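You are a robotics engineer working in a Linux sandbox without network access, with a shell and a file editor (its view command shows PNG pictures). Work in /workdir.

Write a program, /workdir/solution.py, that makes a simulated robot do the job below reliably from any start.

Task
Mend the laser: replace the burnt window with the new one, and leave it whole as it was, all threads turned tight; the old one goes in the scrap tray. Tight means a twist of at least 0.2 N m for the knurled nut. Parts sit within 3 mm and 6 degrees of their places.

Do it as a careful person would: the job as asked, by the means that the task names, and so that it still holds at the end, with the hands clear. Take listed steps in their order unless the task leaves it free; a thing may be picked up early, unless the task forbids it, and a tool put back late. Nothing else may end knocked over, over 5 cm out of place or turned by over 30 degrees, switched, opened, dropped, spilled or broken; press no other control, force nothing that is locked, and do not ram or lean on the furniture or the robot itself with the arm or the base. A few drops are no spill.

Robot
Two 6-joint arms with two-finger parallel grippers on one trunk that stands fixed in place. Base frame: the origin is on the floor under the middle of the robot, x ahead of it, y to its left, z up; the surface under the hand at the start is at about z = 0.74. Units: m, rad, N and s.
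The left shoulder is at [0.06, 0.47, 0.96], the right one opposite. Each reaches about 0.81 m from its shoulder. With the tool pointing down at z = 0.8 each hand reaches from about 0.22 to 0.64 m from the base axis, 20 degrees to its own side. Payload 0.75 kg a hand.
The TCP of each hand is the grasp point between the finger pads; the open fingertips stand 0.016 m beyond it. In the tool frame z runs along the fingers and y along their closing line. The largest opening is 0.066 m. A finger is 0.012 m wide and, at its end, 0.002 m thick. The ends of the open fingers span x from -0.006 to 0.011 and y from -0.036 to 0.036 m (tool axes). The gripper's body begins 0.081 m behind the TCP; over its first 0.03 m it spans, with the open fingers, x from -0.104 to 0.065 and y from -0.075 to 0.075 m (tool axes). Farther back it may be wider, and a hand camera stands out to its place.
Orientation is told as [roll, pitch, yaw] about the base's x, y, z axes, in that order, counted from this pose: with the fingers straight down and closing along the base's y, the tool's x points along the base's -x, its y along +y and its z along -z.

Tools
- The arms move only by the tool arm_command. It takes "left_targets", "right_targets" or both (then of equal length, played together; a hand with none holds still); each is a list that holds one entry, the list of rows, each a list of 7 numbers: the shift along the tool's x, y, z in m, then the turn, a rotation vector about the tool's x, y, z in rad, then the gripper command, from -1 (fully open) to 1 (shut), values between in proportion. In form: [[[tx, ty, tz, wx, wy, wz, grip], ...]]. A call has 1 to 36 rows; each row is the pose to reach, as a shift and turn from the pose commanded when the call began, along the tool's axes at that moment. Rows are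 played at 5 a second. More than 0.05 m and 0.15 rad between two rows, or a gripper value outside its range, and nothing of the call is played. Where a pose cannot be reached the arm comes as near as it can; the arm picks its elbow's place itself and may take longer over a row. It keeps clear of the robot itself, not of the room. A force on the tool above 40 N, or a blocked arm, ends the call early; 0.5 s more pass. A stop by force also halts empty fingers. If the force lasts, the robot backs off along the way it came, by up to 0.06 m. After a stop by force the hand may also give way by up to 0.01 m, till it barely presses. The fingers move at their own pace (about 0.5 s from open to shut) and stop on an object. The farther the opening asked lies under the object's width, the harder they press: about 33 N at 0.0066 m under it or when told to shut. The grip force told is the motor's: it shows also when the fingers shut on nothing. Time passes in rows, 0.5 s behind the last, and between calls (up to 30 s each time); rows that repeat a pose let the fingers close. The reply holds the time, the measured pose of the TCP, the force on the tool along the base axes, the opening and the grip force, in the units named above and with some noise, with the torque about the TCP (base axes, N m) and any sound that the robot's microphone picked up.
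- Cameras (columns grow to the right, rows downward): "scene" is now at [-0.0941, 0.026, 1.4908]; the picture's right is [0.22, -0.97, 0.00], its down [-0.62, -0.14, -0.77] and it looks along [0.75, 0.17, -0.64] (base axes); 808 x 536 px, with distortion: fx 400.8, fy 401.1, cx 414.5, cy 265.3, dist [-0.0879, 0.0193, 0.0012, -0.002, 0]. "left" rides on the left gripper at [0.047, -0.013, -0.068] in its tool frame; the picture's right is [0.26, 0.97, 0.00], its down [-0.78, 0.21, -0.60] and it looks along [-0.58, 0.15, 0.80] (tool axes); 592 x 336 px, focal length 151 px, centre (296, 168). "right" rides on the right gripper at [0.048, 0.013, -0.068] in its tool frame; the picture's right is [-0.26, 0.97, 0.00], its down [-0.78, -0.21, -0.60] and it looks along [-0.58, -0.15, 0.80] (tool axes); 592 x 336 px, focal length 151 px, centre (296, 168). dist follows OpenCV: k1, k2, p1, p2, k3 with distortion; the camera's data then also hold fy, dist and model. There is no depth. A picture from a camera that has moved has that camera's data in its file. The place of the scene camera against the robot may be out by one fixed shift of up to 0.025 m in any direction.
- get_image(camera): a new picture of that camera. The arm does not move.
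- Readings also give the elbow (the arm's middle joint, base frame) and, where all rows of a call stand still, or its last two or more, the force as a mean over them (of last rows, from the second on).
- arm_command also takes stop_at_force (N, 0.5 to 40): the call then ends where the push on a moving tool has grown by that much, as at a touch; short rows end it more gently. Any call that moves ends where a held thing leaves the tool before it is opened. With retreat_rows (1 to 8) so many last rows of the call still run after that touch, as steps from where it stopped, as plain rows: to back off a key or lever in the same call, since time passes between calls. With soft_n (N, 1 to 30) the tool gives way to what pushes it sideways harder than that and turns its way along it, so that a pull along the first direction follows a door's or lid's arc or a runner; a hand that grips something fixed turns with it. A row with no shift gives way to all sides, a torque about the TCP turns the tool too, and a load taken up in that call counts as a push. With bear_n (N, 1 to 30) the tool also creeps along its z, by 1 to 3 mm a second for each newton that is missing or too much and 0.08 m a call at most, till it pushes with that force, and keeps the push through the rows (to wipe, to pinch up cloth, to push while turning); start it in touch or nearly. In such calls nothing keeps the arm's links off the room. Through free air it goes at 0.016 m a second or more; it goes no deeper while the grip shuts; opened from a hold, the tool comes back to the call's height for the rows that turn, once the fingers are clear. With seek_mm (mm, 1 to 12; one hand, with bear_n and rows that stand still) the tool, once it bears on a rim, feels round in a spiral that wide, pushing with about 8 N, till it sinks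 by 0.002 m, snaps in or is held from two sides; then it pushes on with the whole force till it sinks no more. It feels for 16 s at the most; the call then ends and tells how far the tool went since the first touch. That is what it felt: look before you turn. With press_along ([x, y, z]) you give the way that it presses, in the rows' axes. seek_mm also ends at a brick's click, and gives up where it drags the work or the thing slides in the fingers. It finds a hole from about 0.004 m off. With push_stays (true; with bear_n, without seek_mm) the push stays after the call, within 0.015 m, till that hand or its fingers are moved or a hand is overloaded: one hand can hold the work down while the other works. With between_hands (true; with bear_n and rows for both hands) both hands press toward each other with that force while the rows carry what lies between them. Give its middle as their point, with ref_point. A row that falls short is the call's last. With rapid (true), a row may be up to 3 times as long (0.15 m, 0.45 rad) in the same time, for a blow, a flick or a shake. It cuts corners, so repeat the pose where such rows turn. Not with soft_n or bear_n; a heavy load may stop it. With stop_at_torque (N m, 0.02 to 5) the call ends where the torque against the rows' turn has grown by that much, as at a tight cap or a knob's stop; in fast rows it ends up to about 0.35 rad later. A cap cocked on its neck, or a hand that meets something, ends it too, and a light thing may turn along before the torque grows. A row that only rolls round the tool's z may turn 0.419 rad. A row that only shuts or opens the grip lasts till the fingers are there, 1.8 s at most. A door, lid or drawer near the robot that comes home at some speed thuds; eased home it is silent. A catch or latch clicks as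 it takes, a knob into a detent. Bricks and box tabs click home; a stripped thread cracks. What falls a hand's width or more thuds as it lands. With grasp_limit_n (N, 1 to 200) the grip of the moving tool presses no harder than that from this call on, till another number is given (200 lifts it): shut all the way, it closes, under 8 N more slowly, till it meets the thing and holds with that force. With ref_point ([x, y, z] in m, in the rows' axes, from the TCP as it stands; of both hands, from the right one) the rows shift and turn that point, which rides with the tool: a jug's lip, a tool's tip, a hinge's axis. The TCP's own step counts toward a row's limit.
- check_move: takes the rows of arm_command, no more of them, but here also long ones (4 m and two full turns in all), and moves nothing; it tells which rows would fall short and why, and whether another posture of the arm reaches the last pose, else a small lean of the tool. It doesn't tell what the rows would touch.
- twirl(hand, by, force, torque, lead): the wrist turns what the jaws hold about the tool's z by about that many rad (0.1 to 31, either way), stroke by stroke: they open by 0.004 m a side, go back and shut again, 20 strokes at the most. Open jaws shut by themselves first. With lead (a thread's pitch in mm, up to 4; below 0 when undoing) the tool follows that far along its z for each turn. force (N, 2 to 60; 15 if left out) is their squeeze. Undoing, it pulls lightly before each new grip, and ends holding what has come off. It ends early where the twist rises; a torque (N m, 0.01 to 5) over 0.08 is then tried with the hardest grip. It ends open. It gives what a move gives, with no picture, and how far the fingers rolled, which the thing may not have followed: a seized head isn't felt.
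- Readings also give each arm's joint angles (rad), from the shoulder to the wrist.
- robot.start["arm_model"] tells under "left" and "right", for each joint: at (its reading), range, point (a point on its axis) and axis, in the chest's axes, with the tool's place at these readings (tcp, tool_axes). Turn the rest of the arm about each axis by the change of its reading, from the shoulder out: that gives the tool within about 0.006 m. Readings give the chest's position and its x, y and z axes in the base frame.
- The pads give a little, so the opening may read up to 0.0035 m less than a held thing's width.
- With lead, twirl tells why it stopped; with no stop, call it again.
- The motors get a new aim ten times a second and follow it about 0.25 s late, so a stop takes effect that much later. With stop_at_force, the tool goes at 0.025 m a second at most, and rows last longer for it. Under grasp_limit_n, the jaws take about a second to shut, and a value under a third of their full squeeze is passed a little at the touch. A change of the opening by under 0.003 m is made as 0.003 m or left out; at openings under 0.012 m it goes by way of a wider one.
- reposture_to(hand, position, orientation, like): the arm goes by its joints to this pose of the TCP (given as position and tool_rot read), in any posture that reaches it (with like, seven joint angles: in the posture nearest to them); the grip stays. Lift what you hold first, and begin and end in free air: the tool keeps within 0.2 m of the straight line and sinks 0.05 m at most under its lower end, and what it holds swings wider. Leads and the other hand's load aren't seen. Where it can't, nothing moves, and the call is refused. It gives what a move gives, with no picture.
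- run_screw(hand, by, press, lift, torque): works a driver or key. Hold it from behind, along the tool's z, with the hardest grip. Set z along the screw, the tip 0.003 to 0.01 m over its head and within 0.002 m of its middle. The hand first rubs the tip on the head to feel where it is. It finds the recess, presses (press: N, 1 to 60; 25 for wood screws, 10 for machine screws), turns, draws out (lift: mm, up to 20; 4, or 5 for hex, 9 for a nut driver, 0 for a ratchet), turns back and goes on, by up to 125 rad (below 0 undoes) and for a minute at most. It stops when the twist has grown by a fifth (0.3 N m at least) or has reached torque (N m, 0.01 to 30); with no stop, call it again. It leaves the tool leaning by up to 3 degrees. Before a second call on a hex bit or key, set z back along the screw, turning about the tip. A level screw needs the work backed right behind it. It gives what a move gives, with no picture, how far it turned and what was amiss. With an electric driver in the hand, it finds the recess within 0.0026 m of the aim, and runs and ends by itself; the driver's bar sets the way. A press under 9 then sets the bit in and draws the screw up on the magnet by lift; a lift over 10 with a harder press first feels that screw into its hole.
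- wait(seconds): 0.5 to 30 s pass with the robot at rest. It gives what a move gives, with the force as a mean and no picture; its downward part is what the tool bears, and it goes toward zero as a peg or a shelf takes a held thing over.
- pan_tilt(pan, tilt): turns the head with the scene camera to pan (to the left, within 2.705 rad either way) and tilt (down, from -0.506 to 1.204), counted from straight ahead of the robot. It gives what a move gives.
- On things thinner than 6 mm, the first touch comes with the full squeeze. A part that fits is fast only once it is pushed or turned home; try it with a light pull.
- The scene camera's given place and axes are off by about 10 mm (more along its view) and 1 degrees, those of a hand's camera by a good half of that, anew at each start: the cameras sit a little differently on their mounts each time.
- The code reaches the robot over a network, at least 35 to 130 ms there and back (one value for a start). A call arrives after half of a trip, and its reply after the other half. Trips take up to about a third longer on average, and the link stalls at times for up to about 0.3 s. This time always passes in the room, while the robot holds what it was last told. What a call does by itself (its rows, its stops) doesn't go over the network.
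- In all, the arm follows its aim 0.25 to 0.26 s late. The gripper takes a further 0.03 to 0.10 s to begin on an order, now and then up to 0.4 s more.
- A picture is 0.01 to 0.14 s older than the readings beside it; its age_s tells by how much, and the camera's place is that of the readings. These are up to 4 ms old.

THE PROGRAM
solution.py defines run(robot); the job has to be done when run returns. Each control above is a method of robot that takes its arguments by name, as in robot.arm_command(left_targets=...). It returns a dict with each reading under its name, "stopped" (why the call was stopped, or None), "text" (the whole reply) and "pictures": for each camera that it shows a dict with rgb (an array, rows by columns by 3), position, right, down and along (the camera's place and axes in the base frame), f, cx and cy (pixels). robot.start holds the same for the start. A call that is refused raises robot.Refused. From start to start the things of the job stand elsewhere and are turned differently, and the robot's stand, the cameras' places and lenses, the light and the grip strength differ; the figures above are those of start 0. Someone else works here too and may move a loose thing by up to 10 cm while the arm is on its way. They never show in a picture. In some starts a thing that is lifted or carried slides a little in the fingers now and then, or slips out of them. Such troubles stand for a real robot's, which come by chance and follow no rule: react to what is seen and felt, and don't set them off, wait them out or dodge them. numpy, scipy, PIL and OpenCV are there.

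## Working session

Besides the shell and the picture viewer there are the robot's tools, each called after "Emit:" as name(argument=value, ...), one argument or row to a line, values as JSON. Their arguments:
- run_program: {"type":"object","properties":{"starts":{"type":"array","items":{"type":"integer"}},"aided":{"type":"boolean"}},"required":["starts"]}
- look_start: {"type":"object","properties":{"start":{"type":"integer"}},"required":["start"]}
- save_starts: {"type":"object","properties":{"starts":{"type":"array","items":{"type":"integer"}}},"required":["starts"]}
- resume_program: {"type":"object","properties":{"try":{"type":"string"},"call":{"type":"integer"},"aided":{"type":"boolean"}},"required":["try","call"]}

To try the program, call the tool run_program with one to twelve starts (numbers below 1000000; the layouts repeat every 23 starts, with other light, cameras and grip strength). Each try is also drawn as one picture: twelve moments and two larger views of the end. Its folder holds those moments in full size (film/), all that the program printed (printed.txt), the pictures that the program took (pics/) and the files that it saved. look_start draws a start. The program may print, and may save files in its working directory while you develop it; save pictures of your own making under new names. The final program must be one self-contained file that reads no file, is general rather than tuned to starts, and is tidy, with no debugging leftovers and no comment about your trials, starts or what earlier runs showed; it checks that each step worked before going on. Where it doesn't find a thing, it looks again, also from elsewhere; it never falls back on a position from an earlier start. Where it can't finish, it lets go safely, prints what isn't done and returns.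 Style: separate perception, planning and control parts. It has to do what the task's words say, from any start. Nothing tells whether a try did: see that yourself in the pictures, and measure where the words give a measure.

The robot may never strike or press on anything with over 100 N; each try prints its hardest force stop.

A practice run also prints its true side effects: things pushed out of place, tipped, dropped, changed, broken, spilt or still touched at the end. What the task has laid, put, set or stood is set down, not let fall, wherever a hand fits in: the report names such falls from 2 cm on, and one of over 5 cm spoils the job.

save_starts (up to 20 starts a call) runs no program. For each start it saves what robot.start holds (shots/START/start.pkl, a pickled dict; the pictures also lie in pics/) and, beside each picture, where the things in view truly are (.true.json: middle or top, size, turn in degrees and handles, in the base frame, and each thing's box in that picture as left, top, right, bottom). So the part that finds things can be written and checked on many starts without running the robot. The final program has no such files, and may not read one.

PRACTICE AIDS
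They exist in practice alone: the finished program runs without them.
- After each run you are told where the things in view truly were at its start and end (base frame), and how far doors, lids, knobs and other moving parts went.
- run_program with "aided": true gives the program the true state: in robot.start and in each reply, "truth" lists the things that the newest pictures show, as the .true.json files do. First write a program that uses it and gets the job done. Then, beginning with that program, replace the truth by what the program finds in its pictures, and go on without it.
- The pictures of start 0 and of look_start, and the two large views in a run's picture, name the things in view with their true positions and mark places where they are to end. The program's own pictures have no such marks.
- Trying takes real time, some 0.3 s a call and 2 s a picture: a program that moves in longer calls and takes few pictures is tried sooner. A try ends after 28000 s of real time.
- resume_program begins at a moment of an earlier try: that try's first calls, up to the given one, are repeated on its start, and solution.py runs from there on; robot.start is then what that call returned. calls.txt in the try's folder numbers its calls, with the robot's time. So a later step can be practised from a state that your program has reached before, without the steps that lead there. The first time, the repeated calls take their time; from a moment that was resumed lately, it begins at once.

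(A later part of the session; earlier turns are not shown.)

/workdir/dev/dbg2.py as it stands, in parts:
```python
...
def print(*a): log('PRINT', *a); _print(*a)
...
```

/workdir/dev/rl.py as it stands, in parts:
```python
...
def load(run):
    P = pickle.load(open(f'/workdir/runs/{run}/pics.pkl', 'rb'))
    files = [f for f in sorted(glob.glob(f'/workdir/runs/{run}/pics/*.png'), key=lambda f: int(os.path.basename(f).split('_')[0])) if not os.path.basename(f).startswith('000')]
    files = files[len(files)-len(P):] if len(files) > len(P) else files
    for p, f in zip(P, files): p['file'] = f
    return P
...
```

Emit:
run_program(
  starts=[437,438,439,440,441,442,443,444,445,446,447,448],
)

```text
start 437: the program ran to its end; ended at 1647 s after 856 calls; force stops 0; side effects: none; picture: runs/066_start437/film.png
truly, at the start (base frame, m): new window middle [0.55, -0.143, 0.746], turned 44.0 degrees; air jet block middle [0.443, 0.01, 0.84], turned -90.0 degrees; copper nozzle middle [0.443, 0.01, 0.865], turned -90.0 degrees; knurled nut middle [0.443, 0.058, 0.868], turned -90.0 degrees; knurled nut middle [0.443, -0.038, 0.868], turned -90.0 degrees; burnt window middle [0.443, 0.01, 0.826], turned -90.0 degrees; scrap tray top [0.448, 0.28, 0.744], turned -90.0 degrees; clean pad middle [0.428, -0.24, 0.742], turned -90.0 degrees; scrap tray middle [0.448, 0.28, 0.755], turned -90.0 degrees
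truly, at the end (base frame, m): new window middle [0.444, 0.009, 0.826], turned -90.0 degrees; air jet block middle [0.444, 0.009, 0.84], turned -90.0 degrees; copper nozzle middle [0.444, 0.009, 0.865], turned -90.0 degrees; knurled nut middle [0.443, 0.058, 0.868], turned 26.0 degrees; knurled nut middle [0.443, -0.038, 0.868], turned 26.0 degrees; burnt window middle [0.451, 0.281, 0.75], turned -90.0 degrees; scrap tray top [0.448, 0.28, 0.744], turned -90.0 degrees; scrap tray middle [0.448, 0.28, 0.755], turned -90.0 degrees; clean pad middle [0.428, -0.24, 0.742], turned -90.0 degrees
Could not yet put on the new window: the new window is not where it was.
The left nut is tight at 0.45 N m.
The right nut is tight at 0.44 N m.
The laser is mended, and the burnt window lies in the scrap tray.

start 438: the program ran to its end; ended at 1638 s after 888 calls; force stops 0; side effects: none; picture: runs/066_start438/film.png
truly, at the start (base frame, m): new window middle [0.503, -0.22, 0.75], turned -97.0 degrees; air jet block middle [0.443, 0.01, 0.84], turned -90.0 degrees; copper nozzle middle [0.443, 0.01, 0.865], turned -90.0 degrees; knurled nut middle [0.443, 0.058, 0.868], turned -90.0 degrees; knurled nut middle [0.443, -0.038, 0.868], turned -90.0 degrees; burnt window middle [0.443, 0.01, 0.826], turned -90.0 degrees; scrap tray top [0.448, 0.28, 0.744], turned -90.0 degrees; scrap tray middle [0.448, 0.28, 0.755], turned -90.0 degrees; clean pad middle [0.451, -0.198, 0.742], turned -79.0 degrees
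truly, at the end (base frame, m): new window middle [0.444, 0.009, 0.826], turned -90.0 degrees; air jet block middle [0.444, 0.009, 0.84], turned -90.0 degrees; copper nozzle middle [0.443, 0.009, 0.865], turned -90.0 degrees; knurled nut middle [0.443, 0.058, 0.868], turned 28.0 degrees; knurled nut middle [0.443, -0.038, 0.868], turned -150.0 degrees; burnt window middle [0.451, 0.282, 0.75], turned -90.0 degrees; scrap tray top [0.448, 0.28, 0.744], turned -90.0 degrees; scrap tray middle [0.448, 0.28, 0.755], turned -90.0 degrees; clean pad middle [0.451, -0.198, 0.742], turned -79.0 degrees
Could not yet put on the air jet block: the air jet block is not where it was.
The left nut is tight at 0.46 N m.
Could not yet screw the right nut tight: it slipped out of the fingers.
The right nut is tight at 0.47 N m.
The laser is mended, and the burnt window lies in the scrap tray.

start 439: the program ran to its end; ended at 1357 s after 754 calls; force stops 0; side effects: none; picture: runs/066_start439/film.png
truly, at the start (base frame, m): new window middle [0.322, -0.173, 0.75], turned 57.0 degrees; air jet block middle [0.443, 0.01, 0.84], turned -90.0 degrees; copper nozzle middle [0.443, 0.01, 0.865], turned -90.0 degrees; knurled nut middle [0.443, 0.058, 0.868], turned -90.0 degrees; knurled nut middle [0.443, -0.038, 0.868], turned -90.0 degrees; burnt window middle [0.443, 0.01, 0.826], turned -90.0 degrees; scrap tray top [0.448, 0.28, 0.744], turned -90.0 degrees; clean pad middle [0.318, -0.115, 0.742], turned -92.0 degrees; scrap tray middle [0.448, 0.28, 0.755], turned -90.0 degrees; leaflet middle [0.713, -0.078, 0.873], turned -93.0 degrees
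truly, at the end (base frame, m): new window middle [0.443, 0.01, 0.826], turned 90.0 degrees; air jet block middle [0.444, 0.009, 0.84], turned -90.0 degrees; copper nozzle middle [0.444, 0.009, 0.865], turned -90.0 degrees; knurled nut middle [0.443, 0.058, 0.868], turned 30.0 degrees; knurled nut middle [0.443, -0.038, 0.868], turned 30.0 degrees; burnt window middle [0.448, 0.279, 0.75], turned -89.0 degrees; scrap tray top [0.448, 0.28, 0.744], turned -90.0 degrees; scrap tray middle [0.448, 0.28, 0.755], turned -90.0 degrees; clean pad middle [0.318, -0.115, 0.742], turned -92.0 degrees
The left nut is tight at 0.43 N m.
The right nut is tight at 0.48 N m.
The laser is mended, and the burnt window lies in the scrap tray.

start 440: the program ran to its end; ended at 1429 s after 792 calls; force stops 0; side effects: none; picture: runs/066_start440/film.png
truly, at the start (base frame, m): new window middle [0.496, -0.105, 0.746], turned 8.0 degrees; air jet block middle [0.443, 0.01, 0.84], turned -90.0 degrees; copper nozzle middle [0.443, 0.01, 0.865], turned -90.0 degrees; knurled nut middle [0.443, 0.058, 0.868], turned -90.0 degrees; knurled nut middle [0.443, -0.038, 0.868], turned -90.0 degrees; burnt window middle [0.443, 0.01, 0.826], turned -90.0 degrees; scrap tray top [0.448, 0.28, 0.744], turned -90.0 degrees; clean pad middle [0.428, -0.24, 0.742], turned -90.0 degrees; scrap tray middle [0.448, 0.28, 0.755], turned -90.0 degrees
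truly, at the end (base frame, m): new window middle [0.444, 0.009, 0.826], turned 90.0 degrees; air jet block middle [0.444, 0.009, 0.84], turned -90.0 degrees; copper nozzle middle [0.444, 0.009, 0.865], turned -90.0 degrees; knurled nut middle [0.443, 0.058, 0.868], turned 27.0 degrees; knurled nut middle [0.443, -0.038, 0.868], turned 14.0 degrees; burnt window middle [0.451, 0.278, 0.75], turned -90.0 degrees; scrap tray top [0.448, 0.28, 0.744], turned -90.0 degrees; scrap tray middle [0.448, 0.28, 0.755], turned -90.0 degrees; clean pad middle [0.428, -0.24, 0.742], turned -90.0 degrees
The left nut is tight at 0.49 N m.
The right nut is tight at 0.49 N m.
The laser is mended, and the burnt window lies in the scrap tray.

start 441: the program ran to its end; ended at 1403 s after 804 calls; force stops 0; side effects: none; picture: runs/066_start441/film.png
truly, at the start (base frame, m): new window middle [0.439, -0.178, 0.75], turned 43.0 degrees; air jet block middle [0.443, 0.01, 0.84], turned -90.0 degrees; copper nozzle middle [0.443, 0.01, 0.865], turned -90.0 degrees; knurled nut middle [0.443, 0.058, 0.868], turned -90.0 degrees; knurled nut middle [0.443, -0.038, 0.868], turned -90.0 degrees; burnt window middle [0.443, 0.01, 0.826], turned -90.0 degrees; scrap tray top [0.448, 0.28, 0.744], turned -90.0 degrees; clean pad middle [0.429, -0.265, 0.742], turned -99.0 degrees; scrap tray middle [0.448, 0.28, 0.755], turned -90.0 degrees
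truly, at the end (base frame, m): new window middle [0.443, 0.009, 0.826], turned -90.0 degrees; air jet block middle [0.444, 0.009, 0.84], turned -90.0 degrees; copper nozzle middle [0.444, 0.009, 0.865], turned -90.0 degrees; knurled nut middle [0.443, 0.058, 0.868], turned -75.0 degrees; knurled nut middle [0.443, -0.038, 0.868], turned 7.0 degrees; burnt window middle [0.451, 0.28, 0.75], turned -90.0 degrees; scrap tray top [0.448, 0.281, 0.744], turned -90.0 degrees; scrap tray middle [0.448, 0.281, 0.755], turned -90.0 degrees; clean pad middle [0.429, -0.265, 0.742], turned -99.0 degrees
Could not yet put on the air jet block: the air jet block is not where it was.
The left nut is tight at 0.44 N m.
The right nut is tight at 0.47 N m.
The laser is mended, and the burnt window lies in the scrap tray.

start 442: the program ran to its end; ended at 1449 s after 817 calls; force stops 0; side effects: none; picture: runs/066_start442/film.png
truly, at the start (base frame, m): new window middle [0.42, -0.211, 0.75], turned -36.0 degrees; air jet block middle [0.493, 0.11, 0.84], turned -90.0 degrees; copper nozzle middle [0.493, 0.11, 0.865], turned -90.0 degrees; knurled nut middle [0.493, 0.158, 0.868], turned -90.0 degrees; knurled nut middle [0.493, 0.062, 0.868], turned -90.0 degrees; burnt window middle [0.493, 0.11, 0.826], turned -90.0 degrees; scrap tray top [0.498, 0.38, 0.744], turned -90.0 degrees; clean pad middle [0.47, -0.188, 0.742], turned -123.0 degrees; scrap tray middle [0.498, 0.38, 0.755], turned -90.0 degrees
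truly, at the end (base frame, m): new window middle [0.494, 0.109, 0.826], turned -90.0 degrees; air jet block middle [0.493, 0.11, 0.84], turned 90.0 degrees; copper nozzle middle [0.494, 0.11, 0.865], turned -90.0 degrees; knurled nut middle [0.493, 0.158, 0.868], turned 9.0 degrees; knurled nut middle [0.493, 0.062, 0.868], turned 56.0 degrees; burnt window middle [0.5, 0.381, 0.75], turned -91.0 degrees; scrap tray top [0.498, 0.38, 0.744], turned -90.0 degrees; scrap tray middle [0.498, 0.38, 0.755], turned -90.0 degrees; clean pad middle [0.47, -0.188, 0.742], turned -123.0 degrees
Could not yet lay the new window ready: it slipped out of the fingers.
Could not yet take off the air jet block: it slipped out of the fingers.
Could not yet put on the air jet block: the air jet block is not where it was.
The left nut is tight at 0.53 N m.
The right nut is tight at 0.53 N m.
The laser is mended, and the burnt window lies in the scrap tray.

start 443: the program ran to its end; ended at 1334 s after 768 calls; force stops 0; side effects: none; picture: runs/066_start443/film.png
truly, at the start (base frame, m): new window middle [0.533, -0.06, 0.75], turned -177.0 degrees; air jet block middle [0.493, 0.11, 0.84], turned -90.0 degrees; copper nozzle middle [0.493, 0.11, 0.865], turned -90.0 degrees; knurled nut middle [0.493, 0.158, 0.868], turned -90.0 degrees; knurled nut middle [0.493, 0.062, 0.868], turned -90.0 degrees; burnt window middle [0.493, 0.11, 0.826], turned -90.0 degrees; scrap tray top [0.498, 0.38, 0.744], turned -90.0 degrees; clean pad middle [0.539, -0.105, 0.742], turned -58.0 degrees; scrap tray middle [0.498, 0.38, 0.755], turned -90.0 degrees
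truly, at the end (base frame, m): new window middle [0.494, 0.11, 0.826], turned -90.0 degrees; air jet block middle [0.494, 0.109, 0.84], turned -90.0 degrees; copper nozzle middle [0.494, 0.109, 0.865], turned -90.0 degrees; knurled nut middle [0.493, 0.158, 0.868], turned 32.0 degrees; knurled nut middle [0.493, 0.062, 0.868], turned 58.0 degrees; burnt window middle [0.495, 0.383, 0.75], turned -89.0 degrees; scrap tray top [0.493, 0.38, 0.744], turned -90.0 degrees; scrap tray middle [0.493, 0.38, 0.755], turned -90.0 degrees
Could not yet take off the nozzle: the fingers catch the air jet block as well.
The left nut is tight at 0.43 N m.
The right nut is tight at 0.49 N m.
The laser is mended, and the burnt window lies in the scrap tray.

start 444: the program ran to its end; ended at 1398 s after 787 calls; force stops 0; side effects: none; picture: runs/066_start444/film.png
truly, at the start (base frame, m): new window middle [0.509, -0.223, 0.75], turned -152.0 degrees; air jet block middle [0.443, 0.01, 0.84], turned -90.0 degrees; copper nozzle middle [0.443, 0.01, 0.865], turned -90.0 degrees; knurled nut middle [0.443, 0.058, 0.868], turned -90.0 degrees; knurled nut middle [0.443, -0.038, 0.868], turned -90.0 degrees; burnt window middle [0.443, 0.01, 0.826], turned -90.0 degrees; scrap tray top [0.448, 0.28, 0.744], turned -90.0 degrees; scrap tray middle [0.448, 0.28, 0.755], turned -90.0 degrees; clean pad middle [0.523, -0.177, 0.742], turned -89.0 degrees
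truly, at the end (base frame, m): new window middle [0.443, 0.01, 0.826], turned 91.0 degrees; air jet block middle [0.444, 0.009, 0.84], turned -90.0 degrees; copper nozzle middle [0.444, 0.009, 0.865], turned 90.0 degrees; knurled nut middle [0.443, 0.058, 0.868], turned 29.0 degrees; knurled nut middle [0.443, -0.038, 0.868], turned 25.0 degrees; burnt window middle [0.45, 0.278, 0.75], turned -89.0 degrees; scrap tray top [0.448, 0.28, 0.744], turned -90.0 degrees; scrap tray middle [0.448, 0.28, 0.755], turned -90.0 degrees
Could not yet take off the nozzle: the fingers catch the air jet block as well.
Could not yet take off the nozzle: it slipped out of the fingers.
The left nut is tight at 0.44 N m.
The right nut is tight at 0.45 N m.
The laser is mended, and the burnt window lies in the scrap tray.

start 445: the program ran to its end; ended at 1288 s after 728 calls; force stops 0; side effects: none; picture: runs/066_start445/film.png
truly, at the start (base frame, m): new window middle [0.517, -0.035, 0.746], turned 161.0 degrees; air jet block middle [0.443, 0.11, 0.84], turned -90.0 degrees; copper nozzle middle [0.443, 0.11, 0.865], turned -90.0 degrees; knurled nut middle [0.443, 0.158, 0.868], turned -90.0 degrees; knurled nut middle [0.443, 0.062, 0.868], turned -90.0 degrees; burnt window middle [0.443, 0.11, 0.826], turned -90.0 degrees; scrap tray top [0.448, 0.38, 0.744], turned -90.0 degrees; clean pad middle [0.428, -0.14, 0.742], turned -90.0 degrees; scrap tray middle [0.448, 0.38, 0.755], turned -90.0 degrees
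truly, at the end (base frame, m): new window middle [0.444, 0.11, 0.826], turned -90.0 degrees; air jet block middle [0.444, 0.11, 0.84], turned -90.0 degrees; copper nozzle middle [0.444, 0.109, 0.865], turned -90.0 degrees; knurled nut middle [0.443, 0.158, 0.868], turned 32.0 degrees; knurled nut middle [0.443, 0.062, 0.868], turned 24.0 degrees; burnt window middle [0.448, 0.383, 0.75], turned -89.0 degrees; scrap tray top [0.448, 0.38, 0.744], turned -90.0 degrees; scrap tray middle [0.448, 0.38, 0.755], turned -90.0 degrees; clean pad middle [0.428, -0.14, 0.742], turned -90.0 degrees
Could not yet put on the nozzle: it slipped out of the fingers.
The left nut is tight at 0.43 N m.
The right nut is tight at 0.47 N m.
The laser is mended, and the burnt window lies in the scrap tray.

start 446: the program ran to its end; ended at 1332 s after 727 calls; force stops 0; side effects: none; picture: runs/066_start446/film.png
truly, at the start (base frame, m): new window middle [0.34, -0.082, 0.746], turned -77.0 degrees; air jet block middle [0.443, 0.01, 0.84], turned -90.0 degrees; copper nozzle middle [0.443, 0.01, 0.865], turned -90.0 degrees; knurled nut middle [0.443, 0.058, 0.868], turned -90.0 degrees; knurled nut middle [0.443, -0.038, 0.868], turned -90.0 degrees; burnt window middle [0.443, 0.01, 0.826], turned -90.0 degrees; scrap tray top [0.448, 0.28, 0.744], turned -90.0 degrees; clean pad middle [0.428, -0.24, 0.742], turned -90.0 degrees; leaflet middle [0.652, -0.024, 0.873], turned -96.0 degrees; scrap tray middle [0.448, 0.28, 0.755], turned -90.0 degrees
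truly, at the end (base frame, m): new window middle [0.444, 0.009, 0.826], turned -90.0 degrees; air jet block middle [0.444, 0.009, 0.84], turned -90.0 degrees; copper nozzle middle [0.444, 0.009, 0.865], turned -90.0 degrees; knurled nut middle [0.443, 0.058, 0.868], turned 25.0 degrees; knurled nut middle [0.443, -0.038, 0.868], turned 25.0 degrees; burnt window middle [0.451, 0.28, 0.75], turned -91.0 degrees; scrap tray top [0.448, 0.28, 0.744], turned -90.0 degrees; scrap tray middle [0.448, 0.28, 0.755], turned -90.0 degrees; clean pad middle [0.428, -0.24, 0.742], turned -90.0 degrees
The left nut is tight at 0.51 N m.
The right nut is tight at 0.48 N m.
The laser is mended, and the burnt window lies in the scrap tray.

start 447: the program ran to its end; ended at 1384 s after 737 calls; force stops 0; side effects: none; picture: runs/066_start447/film.png
truly, at the start (base frame, m): new window middle [0.327, -0.259, 0.75], turned -55.0 degrees; air jet block middle [0.443, 0.01, 0.84], turned -90.0 degrees; copper nozzle middle [0.443, 0.01, 0.865], turned -90.0 degrees; knurled nut middle [0.443, 0.058, 0.868], turned -90.0 degrees; knurled nut middle [0.443, -0.038, 0.868], turned -90.0 degrees; burnt window middle [0.443, 0.01, 0.826], turned -90.0 degrees; scrap tray top [0.448, 0.28, 0.744], turned -90.0 degrees; clean pad middle [0.356, -0.203, 0.742], turned -103.0 degrees; scrap tray middle [0.448, 0.28, 0.755], turned -90.0 degrees
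truly, at the end (base frame, m): new window middle [0.444, 0.009, 0.826], turned -90.0 degrees; air jet block middle [0.444, 0.01, 0.84], turned -90.0 degrees; copper nozzle middle [0.444, 0.009, 0.865], turned -90.0 degrees; knurled nut middle [0.443, 0.058, 0.868], turned 28.0 degrees; knurled nut middle [0.443, -0.038, 0.868], turned 29.0 degrees; burnt window middle [0.45, 0.28, 0.75], turned -90.0 degrees; scrap tray top [0.448, 0.28, 0.744], turned -90.0 degrees; scrap tray middle [0.448, 0.28, 0.755], turned -90.0 degrees; clean pad middle [0.356, -0.203, 0.742], turned -103.0 degrees
The left nut is tight at 0.46 N m.
The right nut is tight at 0.47 N m.
The laser is mended, and the burnt window lies in the scrap tray.

start 448: the program ran to its end; ended at 1374 s after 757 calls; force stops 0; side effects: none; picture: runs/066_start448/film.png
truly, at the start (base frame, m): new window middle [0.389, -0.183, 0.75], turned -59.0 degrees; air jet block middle [0.443, 0.01, 0.84], turned -90.0 degrees; copper nozzle middle [0.443, 0.01, 0.865], turned -90.0 degrees; knurled nut middle [0.443, 0.058, 0.868], turned -90.0 degrees; knurled nut middle [0.443, -0.038, 0.868], turned -90.0 degrees; burnt window middle [0.443, 0.01, 0.826], turned -90.0 degrees; scrap tray top [0.448, 0.28, 0.744], turned -90.0 degrees; clean pad middle [0.333, -0.21, 0.742], turned -111.0 degrees; scrap tray middle [0.448, 0.28, 0.755], turned -90.0 degrees
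truly, at the end (base frame, m): new window middle [0.443, 0.009, 0.826], turned -90.0 degrees; air jet block middle [0.444, 0.009, 0.84], turned -90.0 degrees; copper nozzle middle [0.444, 0.009, 0.865], turned -90.0 degrees; knurled nut middle [0.443, 0.058, 0.868], turned 30.0 degrees; knurled nut middle [0.443, -0.038, 0.868], turned -152.0 degrees; burnt window middle [0.452, 0.279, 0.75], turned -90.0 degrees; scrap tray top [0.448, 0.28, 0.744], turned -90.0 degrees; scrap tray middle [0.448, 0.28, 0.755], turned -90.0 degrees; clean pad middle [0.333, -0.21, 0.742], turned -111.0 degrees
The left nut is tight at 0.43 N m.
The right nut is tight at 0.46 N m.
The laser is mended, and the burnt window lies in the scrap tray.
```

```bash
cd /workdir; grep -n -E "^= |TROUBLE|^STEP|^--" runs/066_start442/log.txt | cut -c1-150 | head -60; ls runs/066_start442/pics | head -5; ls runs/066_start442/pics | wc -l
```

```text
17:= calibrate right done in 4
28:= get_bearings right done in 6
34:= calibrate left done in 4
57:= get_bearings left done in 8
68:= search scrap tray [496.3 383.9 740. ] [ 0.   0.  -1.9] []
73:= search new window [ 422.6 -212.7  740. ] [ 0.   0.  53.5] []
96:= pick right done in 11
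98:!! TROUBLE in lay: it slipped out of the fingers
101:-- RECOVER state12_66
109:= search scrap tray [496.3 383.9 740. ] [ 0.   0.  -1.8] []
114:= search new window [ 423.6 -213.6  740. ] [ 0.   0.  56.5] []
136:= pick right done in 11
154:= lay right done in 11
264:= unscrew left done in 75
283:= lay left done in 12
397:= unscrew left done in 84
422:= lay left done in 18
457:= lift_off left done in 18
476:= lay left done in 12
504:!! TROUBLE in lift_off: it slipped out of the fingers
507:-- RECOVER state08_344
548:= lift_off left done in 20
564:= lay left done in 9
595:= lift_off left done in 17
620:= lay left done in 8
621:= lay_in_tray left done in 14
649:= pick left done in 16
707:= put_on left done in 26
725:!! TROUBLE in _find: the air jet block is not where it was
728:-- RECOVER state05_465
736:= search scrap tray [499.9 383.5 740. ] [0.  0.  0.1] []
750:= search air jet block [391.8  32.3 740. ] [ 0.   0.  -0.8] []
921:= inspect [294. 210. 740.] [0. 0. 0.] -> 0.73 [298.6 208.8 736.8] [0.1 0.2 0. ] []
922:= search right nut [298.6 208.8 736.8] [0.1 0.2 0. ] []
951:= pick left done in 17
1026:= put_on left done in 40
1052:= pick left done in 14
1108:= put_on left done in 24
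1132:= pick left done in 12
1179:= start_nut left done in 19
1264:= tighten left done in 66
1293:= pick left done in 16
1346:= start_nut left done in 25
1435:= tighten left done in 72
1451:= search scrap tray [499.8 383.5 740. ] [0.  0.  0.1] []
1456:= search burnt window [502.9 383.3 740. ] [ 0.   0.  -0.5] []
000_left.json
000_left.png
000_right.json
000_right.png
000_scene.json
256
```

```bash
cd /workdir; sed -n 708,760p runs/066_start442/log.txt | cut -c1-170; sed -n 923,1030p runs/066_start442/log.txt | grep -E "image|^=|held|found"| cut -c1-170; python3 - <<'EOF'
import pickle
P=pickle.load(open('/workdir/runs/066_start442/pics.pkl','rb'))
print([(i,p['n'],p['cam']) for i,p in enumerate(P) if 455<p['n']<620])
EOF
ls runs/066_start442/pics | grep png | tr '\n' ' '
```

```text
#455 t806 arm l 1r [-0.  0.  0.] g-1.00  p[492.3 117.3 922.5] r[ 2.  17.1 93. ] F[-5.5  4.5 -2. ] T[-15.  -7.  -4.] w66.1 gf0.0  
== STEP put on the air jet block t=806 real=669
#456 t807 arm l 2r [-0.  0.  0.] g-0.80  p[492.4 117.3 922.5] r[ 1.9 17.1 92.9] F[ 1.6  0.4 -0.6] T[-8.  3.  3.] w60.0 gf0.1  
#457 t809 arm l 6r [  1.9   4.  -24. ] g-0.80  p[487.7 120.8 945.3] r[ 2.1 17.1 93.1] F[-7.6  5.2 -4.4] T[-19. -21.   8.] w60.0 gf0.0  
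#458 t810 arm l 2r [-9.5  4.  26.5] g-0.80  p[485.  123.2 919.8] r[ 2.  17.  93.3] F[ 9.2 -5.   2.2] T[ 23.  23. -14.] w60.0 gf0.0  
#459 t814 arm l 14r [-34.6 103.5  -8.5] g-0.80  p[380.1 153.2 924.1] r[ 1.1 16.9 92.9] F[ 4.1 -1.   1.6] T[ 5. 21. -6.] w60.0 gf0.1  
#460 t816 arm l 12r [-26.1  -3.7  79.2] g-0.80  p[381.1 154.8 838.3] r[ 1.3 16.6 92.8] F[ 2.8 -3.9 -1.4] T[  1. -14.   0.] w60.0 gf0.0  
#461 image left
   fit 0.69 150 [-0.1 -0.   0.2] [1.4 1.2 1.8]
  sight True twist [ 2.9 -1.8 -2.3] offset [-1.9 -0.7 -5.4]
#462 image left
   fit 0.92 114 [-0.1 -0.3  0. ] [-0.6 -1.1 -1.7]
  found [380.8 128.1 737.2] [ 0.5 -1.   0.3] []
#463 t820 arm l 11r [ 0.9 -3.3 48. ] g-0.80  p[382.4 143.4 789.6] r[ 1.2 16.6 93.1] F[-4.   2.7 -0.9] T[ 7.  4. -5.] w60.0 gf0.0  
  settle True 0 [-0.5 -0.2  1.4] [-0.1 -0.2 -0.1] st 0.422
#464 image left
   fit 0.19 108 [1.2 0.4 1.5] [12.  -1.9  0.3]
!! TROUBLE in _find: the air jet block is not where it was
PRINT Could not yet put on the air jet block: the air jet block is not where it was.
#465 t821 arm l 1r [0. 0. 0.] g-0.80  p[382.6 143.1 789.9] r[ 1.1 16.6 93. ] F[-2.   2.6 -1. ] T[ 5.  0. -4.] w60.0 gf0.1  
-- RECOVER state05_465
#466 t822 arm l 2r [0. 0. 0.] g-1.00  p[383.2 142.4 790.1] r[ 1.1 16.9 93.1] F[ 2.7 -2.2 -2.2] T[11. 25. -5.] w66.1 gf0.1  
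#467 t825 arm l 11r [  6.4   1.2 -23.9] g-1.00  p[382.1 143.3 815.2] r[ 0.9 16.5 92.9] F[-4.7  3.9 -2.6] T[-20. -29.  10.] w66.1 gf0.0  
#468 t828 arm l 13r [  30.2    1.3 -104.2] g-1.00  p[382.3 145.  922.7] r[ 0.9 16.8 93.1] F[ 0.3 -0.1 -1.6] T[-1.  8. -1.] w66.1 gf0.3  
#469 t829 arm r 2r [0. 0. 0.] g-1.00  p[ 289.9 -416.  1064.4] r[8.  3.2 0.9] F[-0.1  0.9  0.2] T[-1.  0.  1.] w66.1 gf0.0  
#470 t834 arm l 20r [-231.2   79.5 -206.6] g-1.00  p[ 289.1  420.6 1056.9] r[-4.   1.3  2. ] F[0.4 0.8 0. ] T[-4. 16. -3.] w66.1 gf0.0  
#471 image scene
   fit 0.67 150 [-3.6  2.9  0.1] [-3.4  0.4 -3.9]
= search scrap tray [499.9 383.5 740. ] [0.  0.  0.1] []
#472 image scene
   fit 0.94 148 [ 0.2  0.7 -0.8] [-4.1 -0.8 -0.4]
   fit 0.30 160 [-0.2 -0.3  1.6] [-1.5 -1.5  0.3]
   fit 0.20 159 [ 0.2 -0.   1.1] [-0.   9.2 -1.8]
   fit 0.32 159 [0.3 0.4 0.2] [-4.4 16.2 -0.6]
   fit 0.51 148 [ 0.2  4.7 -1.2] [-0.9  3.6 -1.3]
   fit 0.31 159 [ 0.2 -3.   1.4] [-0.7 -5.3  1.1]
   fit 0.51 159 [ 0.4 -0.8 -0.6] [ -0.4 -16.9   0.3]
   fit 0.59 151 [-0.5  0.4  2.2] [-22.1   6.4   1.9]
   fit 0.51 159 [ 0.2 -2.4  1.8] [-0.6 -0.4  1.7]
   fit 0.31 148 [-0.2  4.7  0.3] [ 1.5  1.6 -2.5]
   fit 0.63 159 [-0.4  1.3  0.7] [ 19.  -17.2   1.7]
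   fit 0.48 159 [-0.3  1.2 -0.3] [ 2.4  8.1 -0.4]
= search air jet block [391.8  32.3 740. ] [ 0.   0.  -0.8] []
#473 image scene
#474 image scene
   fit 0.84 109 [-0.1  0.3 -0. ] [-3.8 -1.5 -1. ]
   fit 0.63 49 [-0.1  0.5  0. ] [-0.3  6.3 -0.1]
   fit 0.48 101 [-0.  -0.7 -0. ] [-2.5 -5.1 -0.9]
   fit 0.52 107 [ 0.   0.4 -0. ] [-9.9  0.8 -2. ]
#475 t843 arm l 2r [0. 0. 0.] g-1.00  p[ 289.2  420.7 1058. ] r[-4.   1.3  1.9] F[-1.6 -0.4 -2.6] T[ -7. -20.   1.] w66.1 gf0.1  
#476 t848 arm l 19r [  -1.5 -205.9  145.9] g-1.00  p[295.4 208.4 921.9] r[ 1.9  2.8 92.5] F[-3.1  4.6 -4.2] T[-18. -19.   1.] w66.1 gf0.1  
#477 t850 arm l 10r [-7.  -1.4 67. ] g-1.00  p[296.  209.8 856. ] r[ 1.7  2.8 92.5] F[ 4.2 -5.4  1.3] T[27. 28. -3.] w66.1 gf0.0  
#478 image left
#497 image left
#498 image left
  found [392.3  33.3 737.8] [ 0.3  0.2 -0.9] []
#503 image left
  found [391.3  32.6 737.1] [ 0.2  0.2 -0.6] []
#507 image left
  held [391.1  33.6 756.6] [ 0.5  0.3 -0.6] in [-15.9   0.   14.5] []
= pick left done in 17
#508 image scene
#520 image left
  held [457.3 109.5 901.1] [   0.4   -0.7 -179.6] in [-15.9   0.   14.6] []
#522 image left
  held [456.9 111.3 885.8] [   0.3   -0.3 -179.7] in [-15.9   0.   14.5] []
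#524 image left
  held [474.1 111.5 877.7] [  0.2   0.1 179.9] in [-15.9  -0.   14.4] []
#527 image left
  held [491.3 111.1 872.3] [  -0.2    0.5 -180. ] in [-15.9  -0.   14.6] []
#533 image left
  held [493.6 110.9 864.7] [ -0.5  -0.9 179.9] in [-16.   -0.1  14.2] []
#538 image left
  held [491.7 111.2 859.8] [   0.3   -0.4 -179.7] in [-16.   -0.1  14.2] []
#542 image left
  held [491.9 112.3 836.8] [  -0.3    0.1 -179.8] in [-15.9  -0.2  13.9] []
#548 image left
= put_on left done in 40
== STEP put on the nozzle t=990 real=826
[(71, 461, 'left'), (72, 462, 'left'), (73, 464, 'left'), (74, 471, 'scene'), (75, 472, 'scene'), (76, 473, 'scene'), (77, 474, 'scene'), (78, 478, 'left'), (79, 484, 'left'), (80, 490, 'left'), (81, 497, 'left'), (82, 498, 'left'), (83, 503, 'left'), (84, 507, 'left'), (85, 508, 'scene'), (86, 520, 'left'), (87, 522, 'left'), (88, 524, 'left'), (89, 527, 'left'), (90, 533, 'left'), (91, 538, 'left'), (92, 542, 'left'), (93, 548, 'left'), (94, 555, 'left'), (95, 557, 'left'), (96, 563, 'left'), (97, 564, 'scene'), (98, 568, 'left'), (99, 570, 'left'), (100, 572, 'left'), (101, 574, 'left'), (102, 580, 'left'), (103, 582, 'left'), (104, 588, 'left'), (105, 595, 'left'), (106, 597, 'left'), (107, 601, 'left'), (108, 602, 'scene'), (109, 607, 'left'), (110, 610, 'left'), (111, 613, 'left'), (112, 618, 'left')]
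000_left.png 000_right.png 000_scene.png 013_scene.png 018_right.png 024_right.png 026_right.png 032_left.png 051_left.png 056_left.png 068_scene.png 069_scene.png 075_right.png 077_right.png 083_right.png 093_scene.png 094_scene.png 095_scene.png 100_right.png 102_right.png 108_right.png 114_right.png 121_right.png 127_scene.png 129_scene.png 132_left.png 135_left.png 211_left.png 218_left.png 225_left.png 227_scene.png 233_left.png 238_left.png 316_left.png 329_left.png 336_left.png 338_scene.png 343_left.png 345_left.png 350_left.png 353_left.png 357_left.png 363_left.png 369_left.png 371_scene.png 376_left.png 378_left.png 381_left.png 392_left.png 393_scene.png 396_left.png 400_left.png 407_left.png 413_left.png 417_left.png 423_left.png 429_left.png 431_left.png 434_left.png 442_left.png 448_left.png 450_left.png 456_left.png 464_left.png 467_left.png 474_left.png 475_scene.png 479_left.png 481_left.png 484_left.png 486_left.png 490_left.png 495_left.png 502_left.png 509_left.png 510_left.png 512_left.png 519_scene.png 520_scene.png 521_scene.png 522_scene.png 526_left.png 532_left.png 538_left.png 546_left.png 547_left.png 552_left.png 556_left.png 557_scene.png 569_left.png 571_left.png 573_left.png 576_left.png 582_left.png 588_left.png 592_left.png 598_left.png 605_left.png 607_left.png 613_left.png 614_scene.png 618_left.png 620_left.png 622_left.png 624_left.png 630_left.png 632_left.png 638_left.png 645_left.png 647_left.png 652_left.png 653_scene.png 658_left.png 661_left.png 664_left.png 669_left.png 740_left.png 748_left.png 750_left.png 757_left.png 758_scene.png 765_left.png 770_left.png 775_left.png 780_left.png 857_left.png 869_scene.png 870_scene.png 
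```

```bash
cd /workdir; python3 - <<'EOF'
from PIL import Image
d='runs/066_start442/pics/'
ims=[Image.open(d+f).convert('RGB') for f in ('510_left.png','547_left.png','552_left.png','618_left.png')]
W=Image.new('RGB',(1600,1000))
for i,im in enumerate(ims):
    W.paste(im.crop((176,60,416,210)).resize((800,500),Image.LANCZOS),((i%2)*800,(i//2)*500))
W.save('/tmp/sym.png')
EOF
```

```text
(no output)
```

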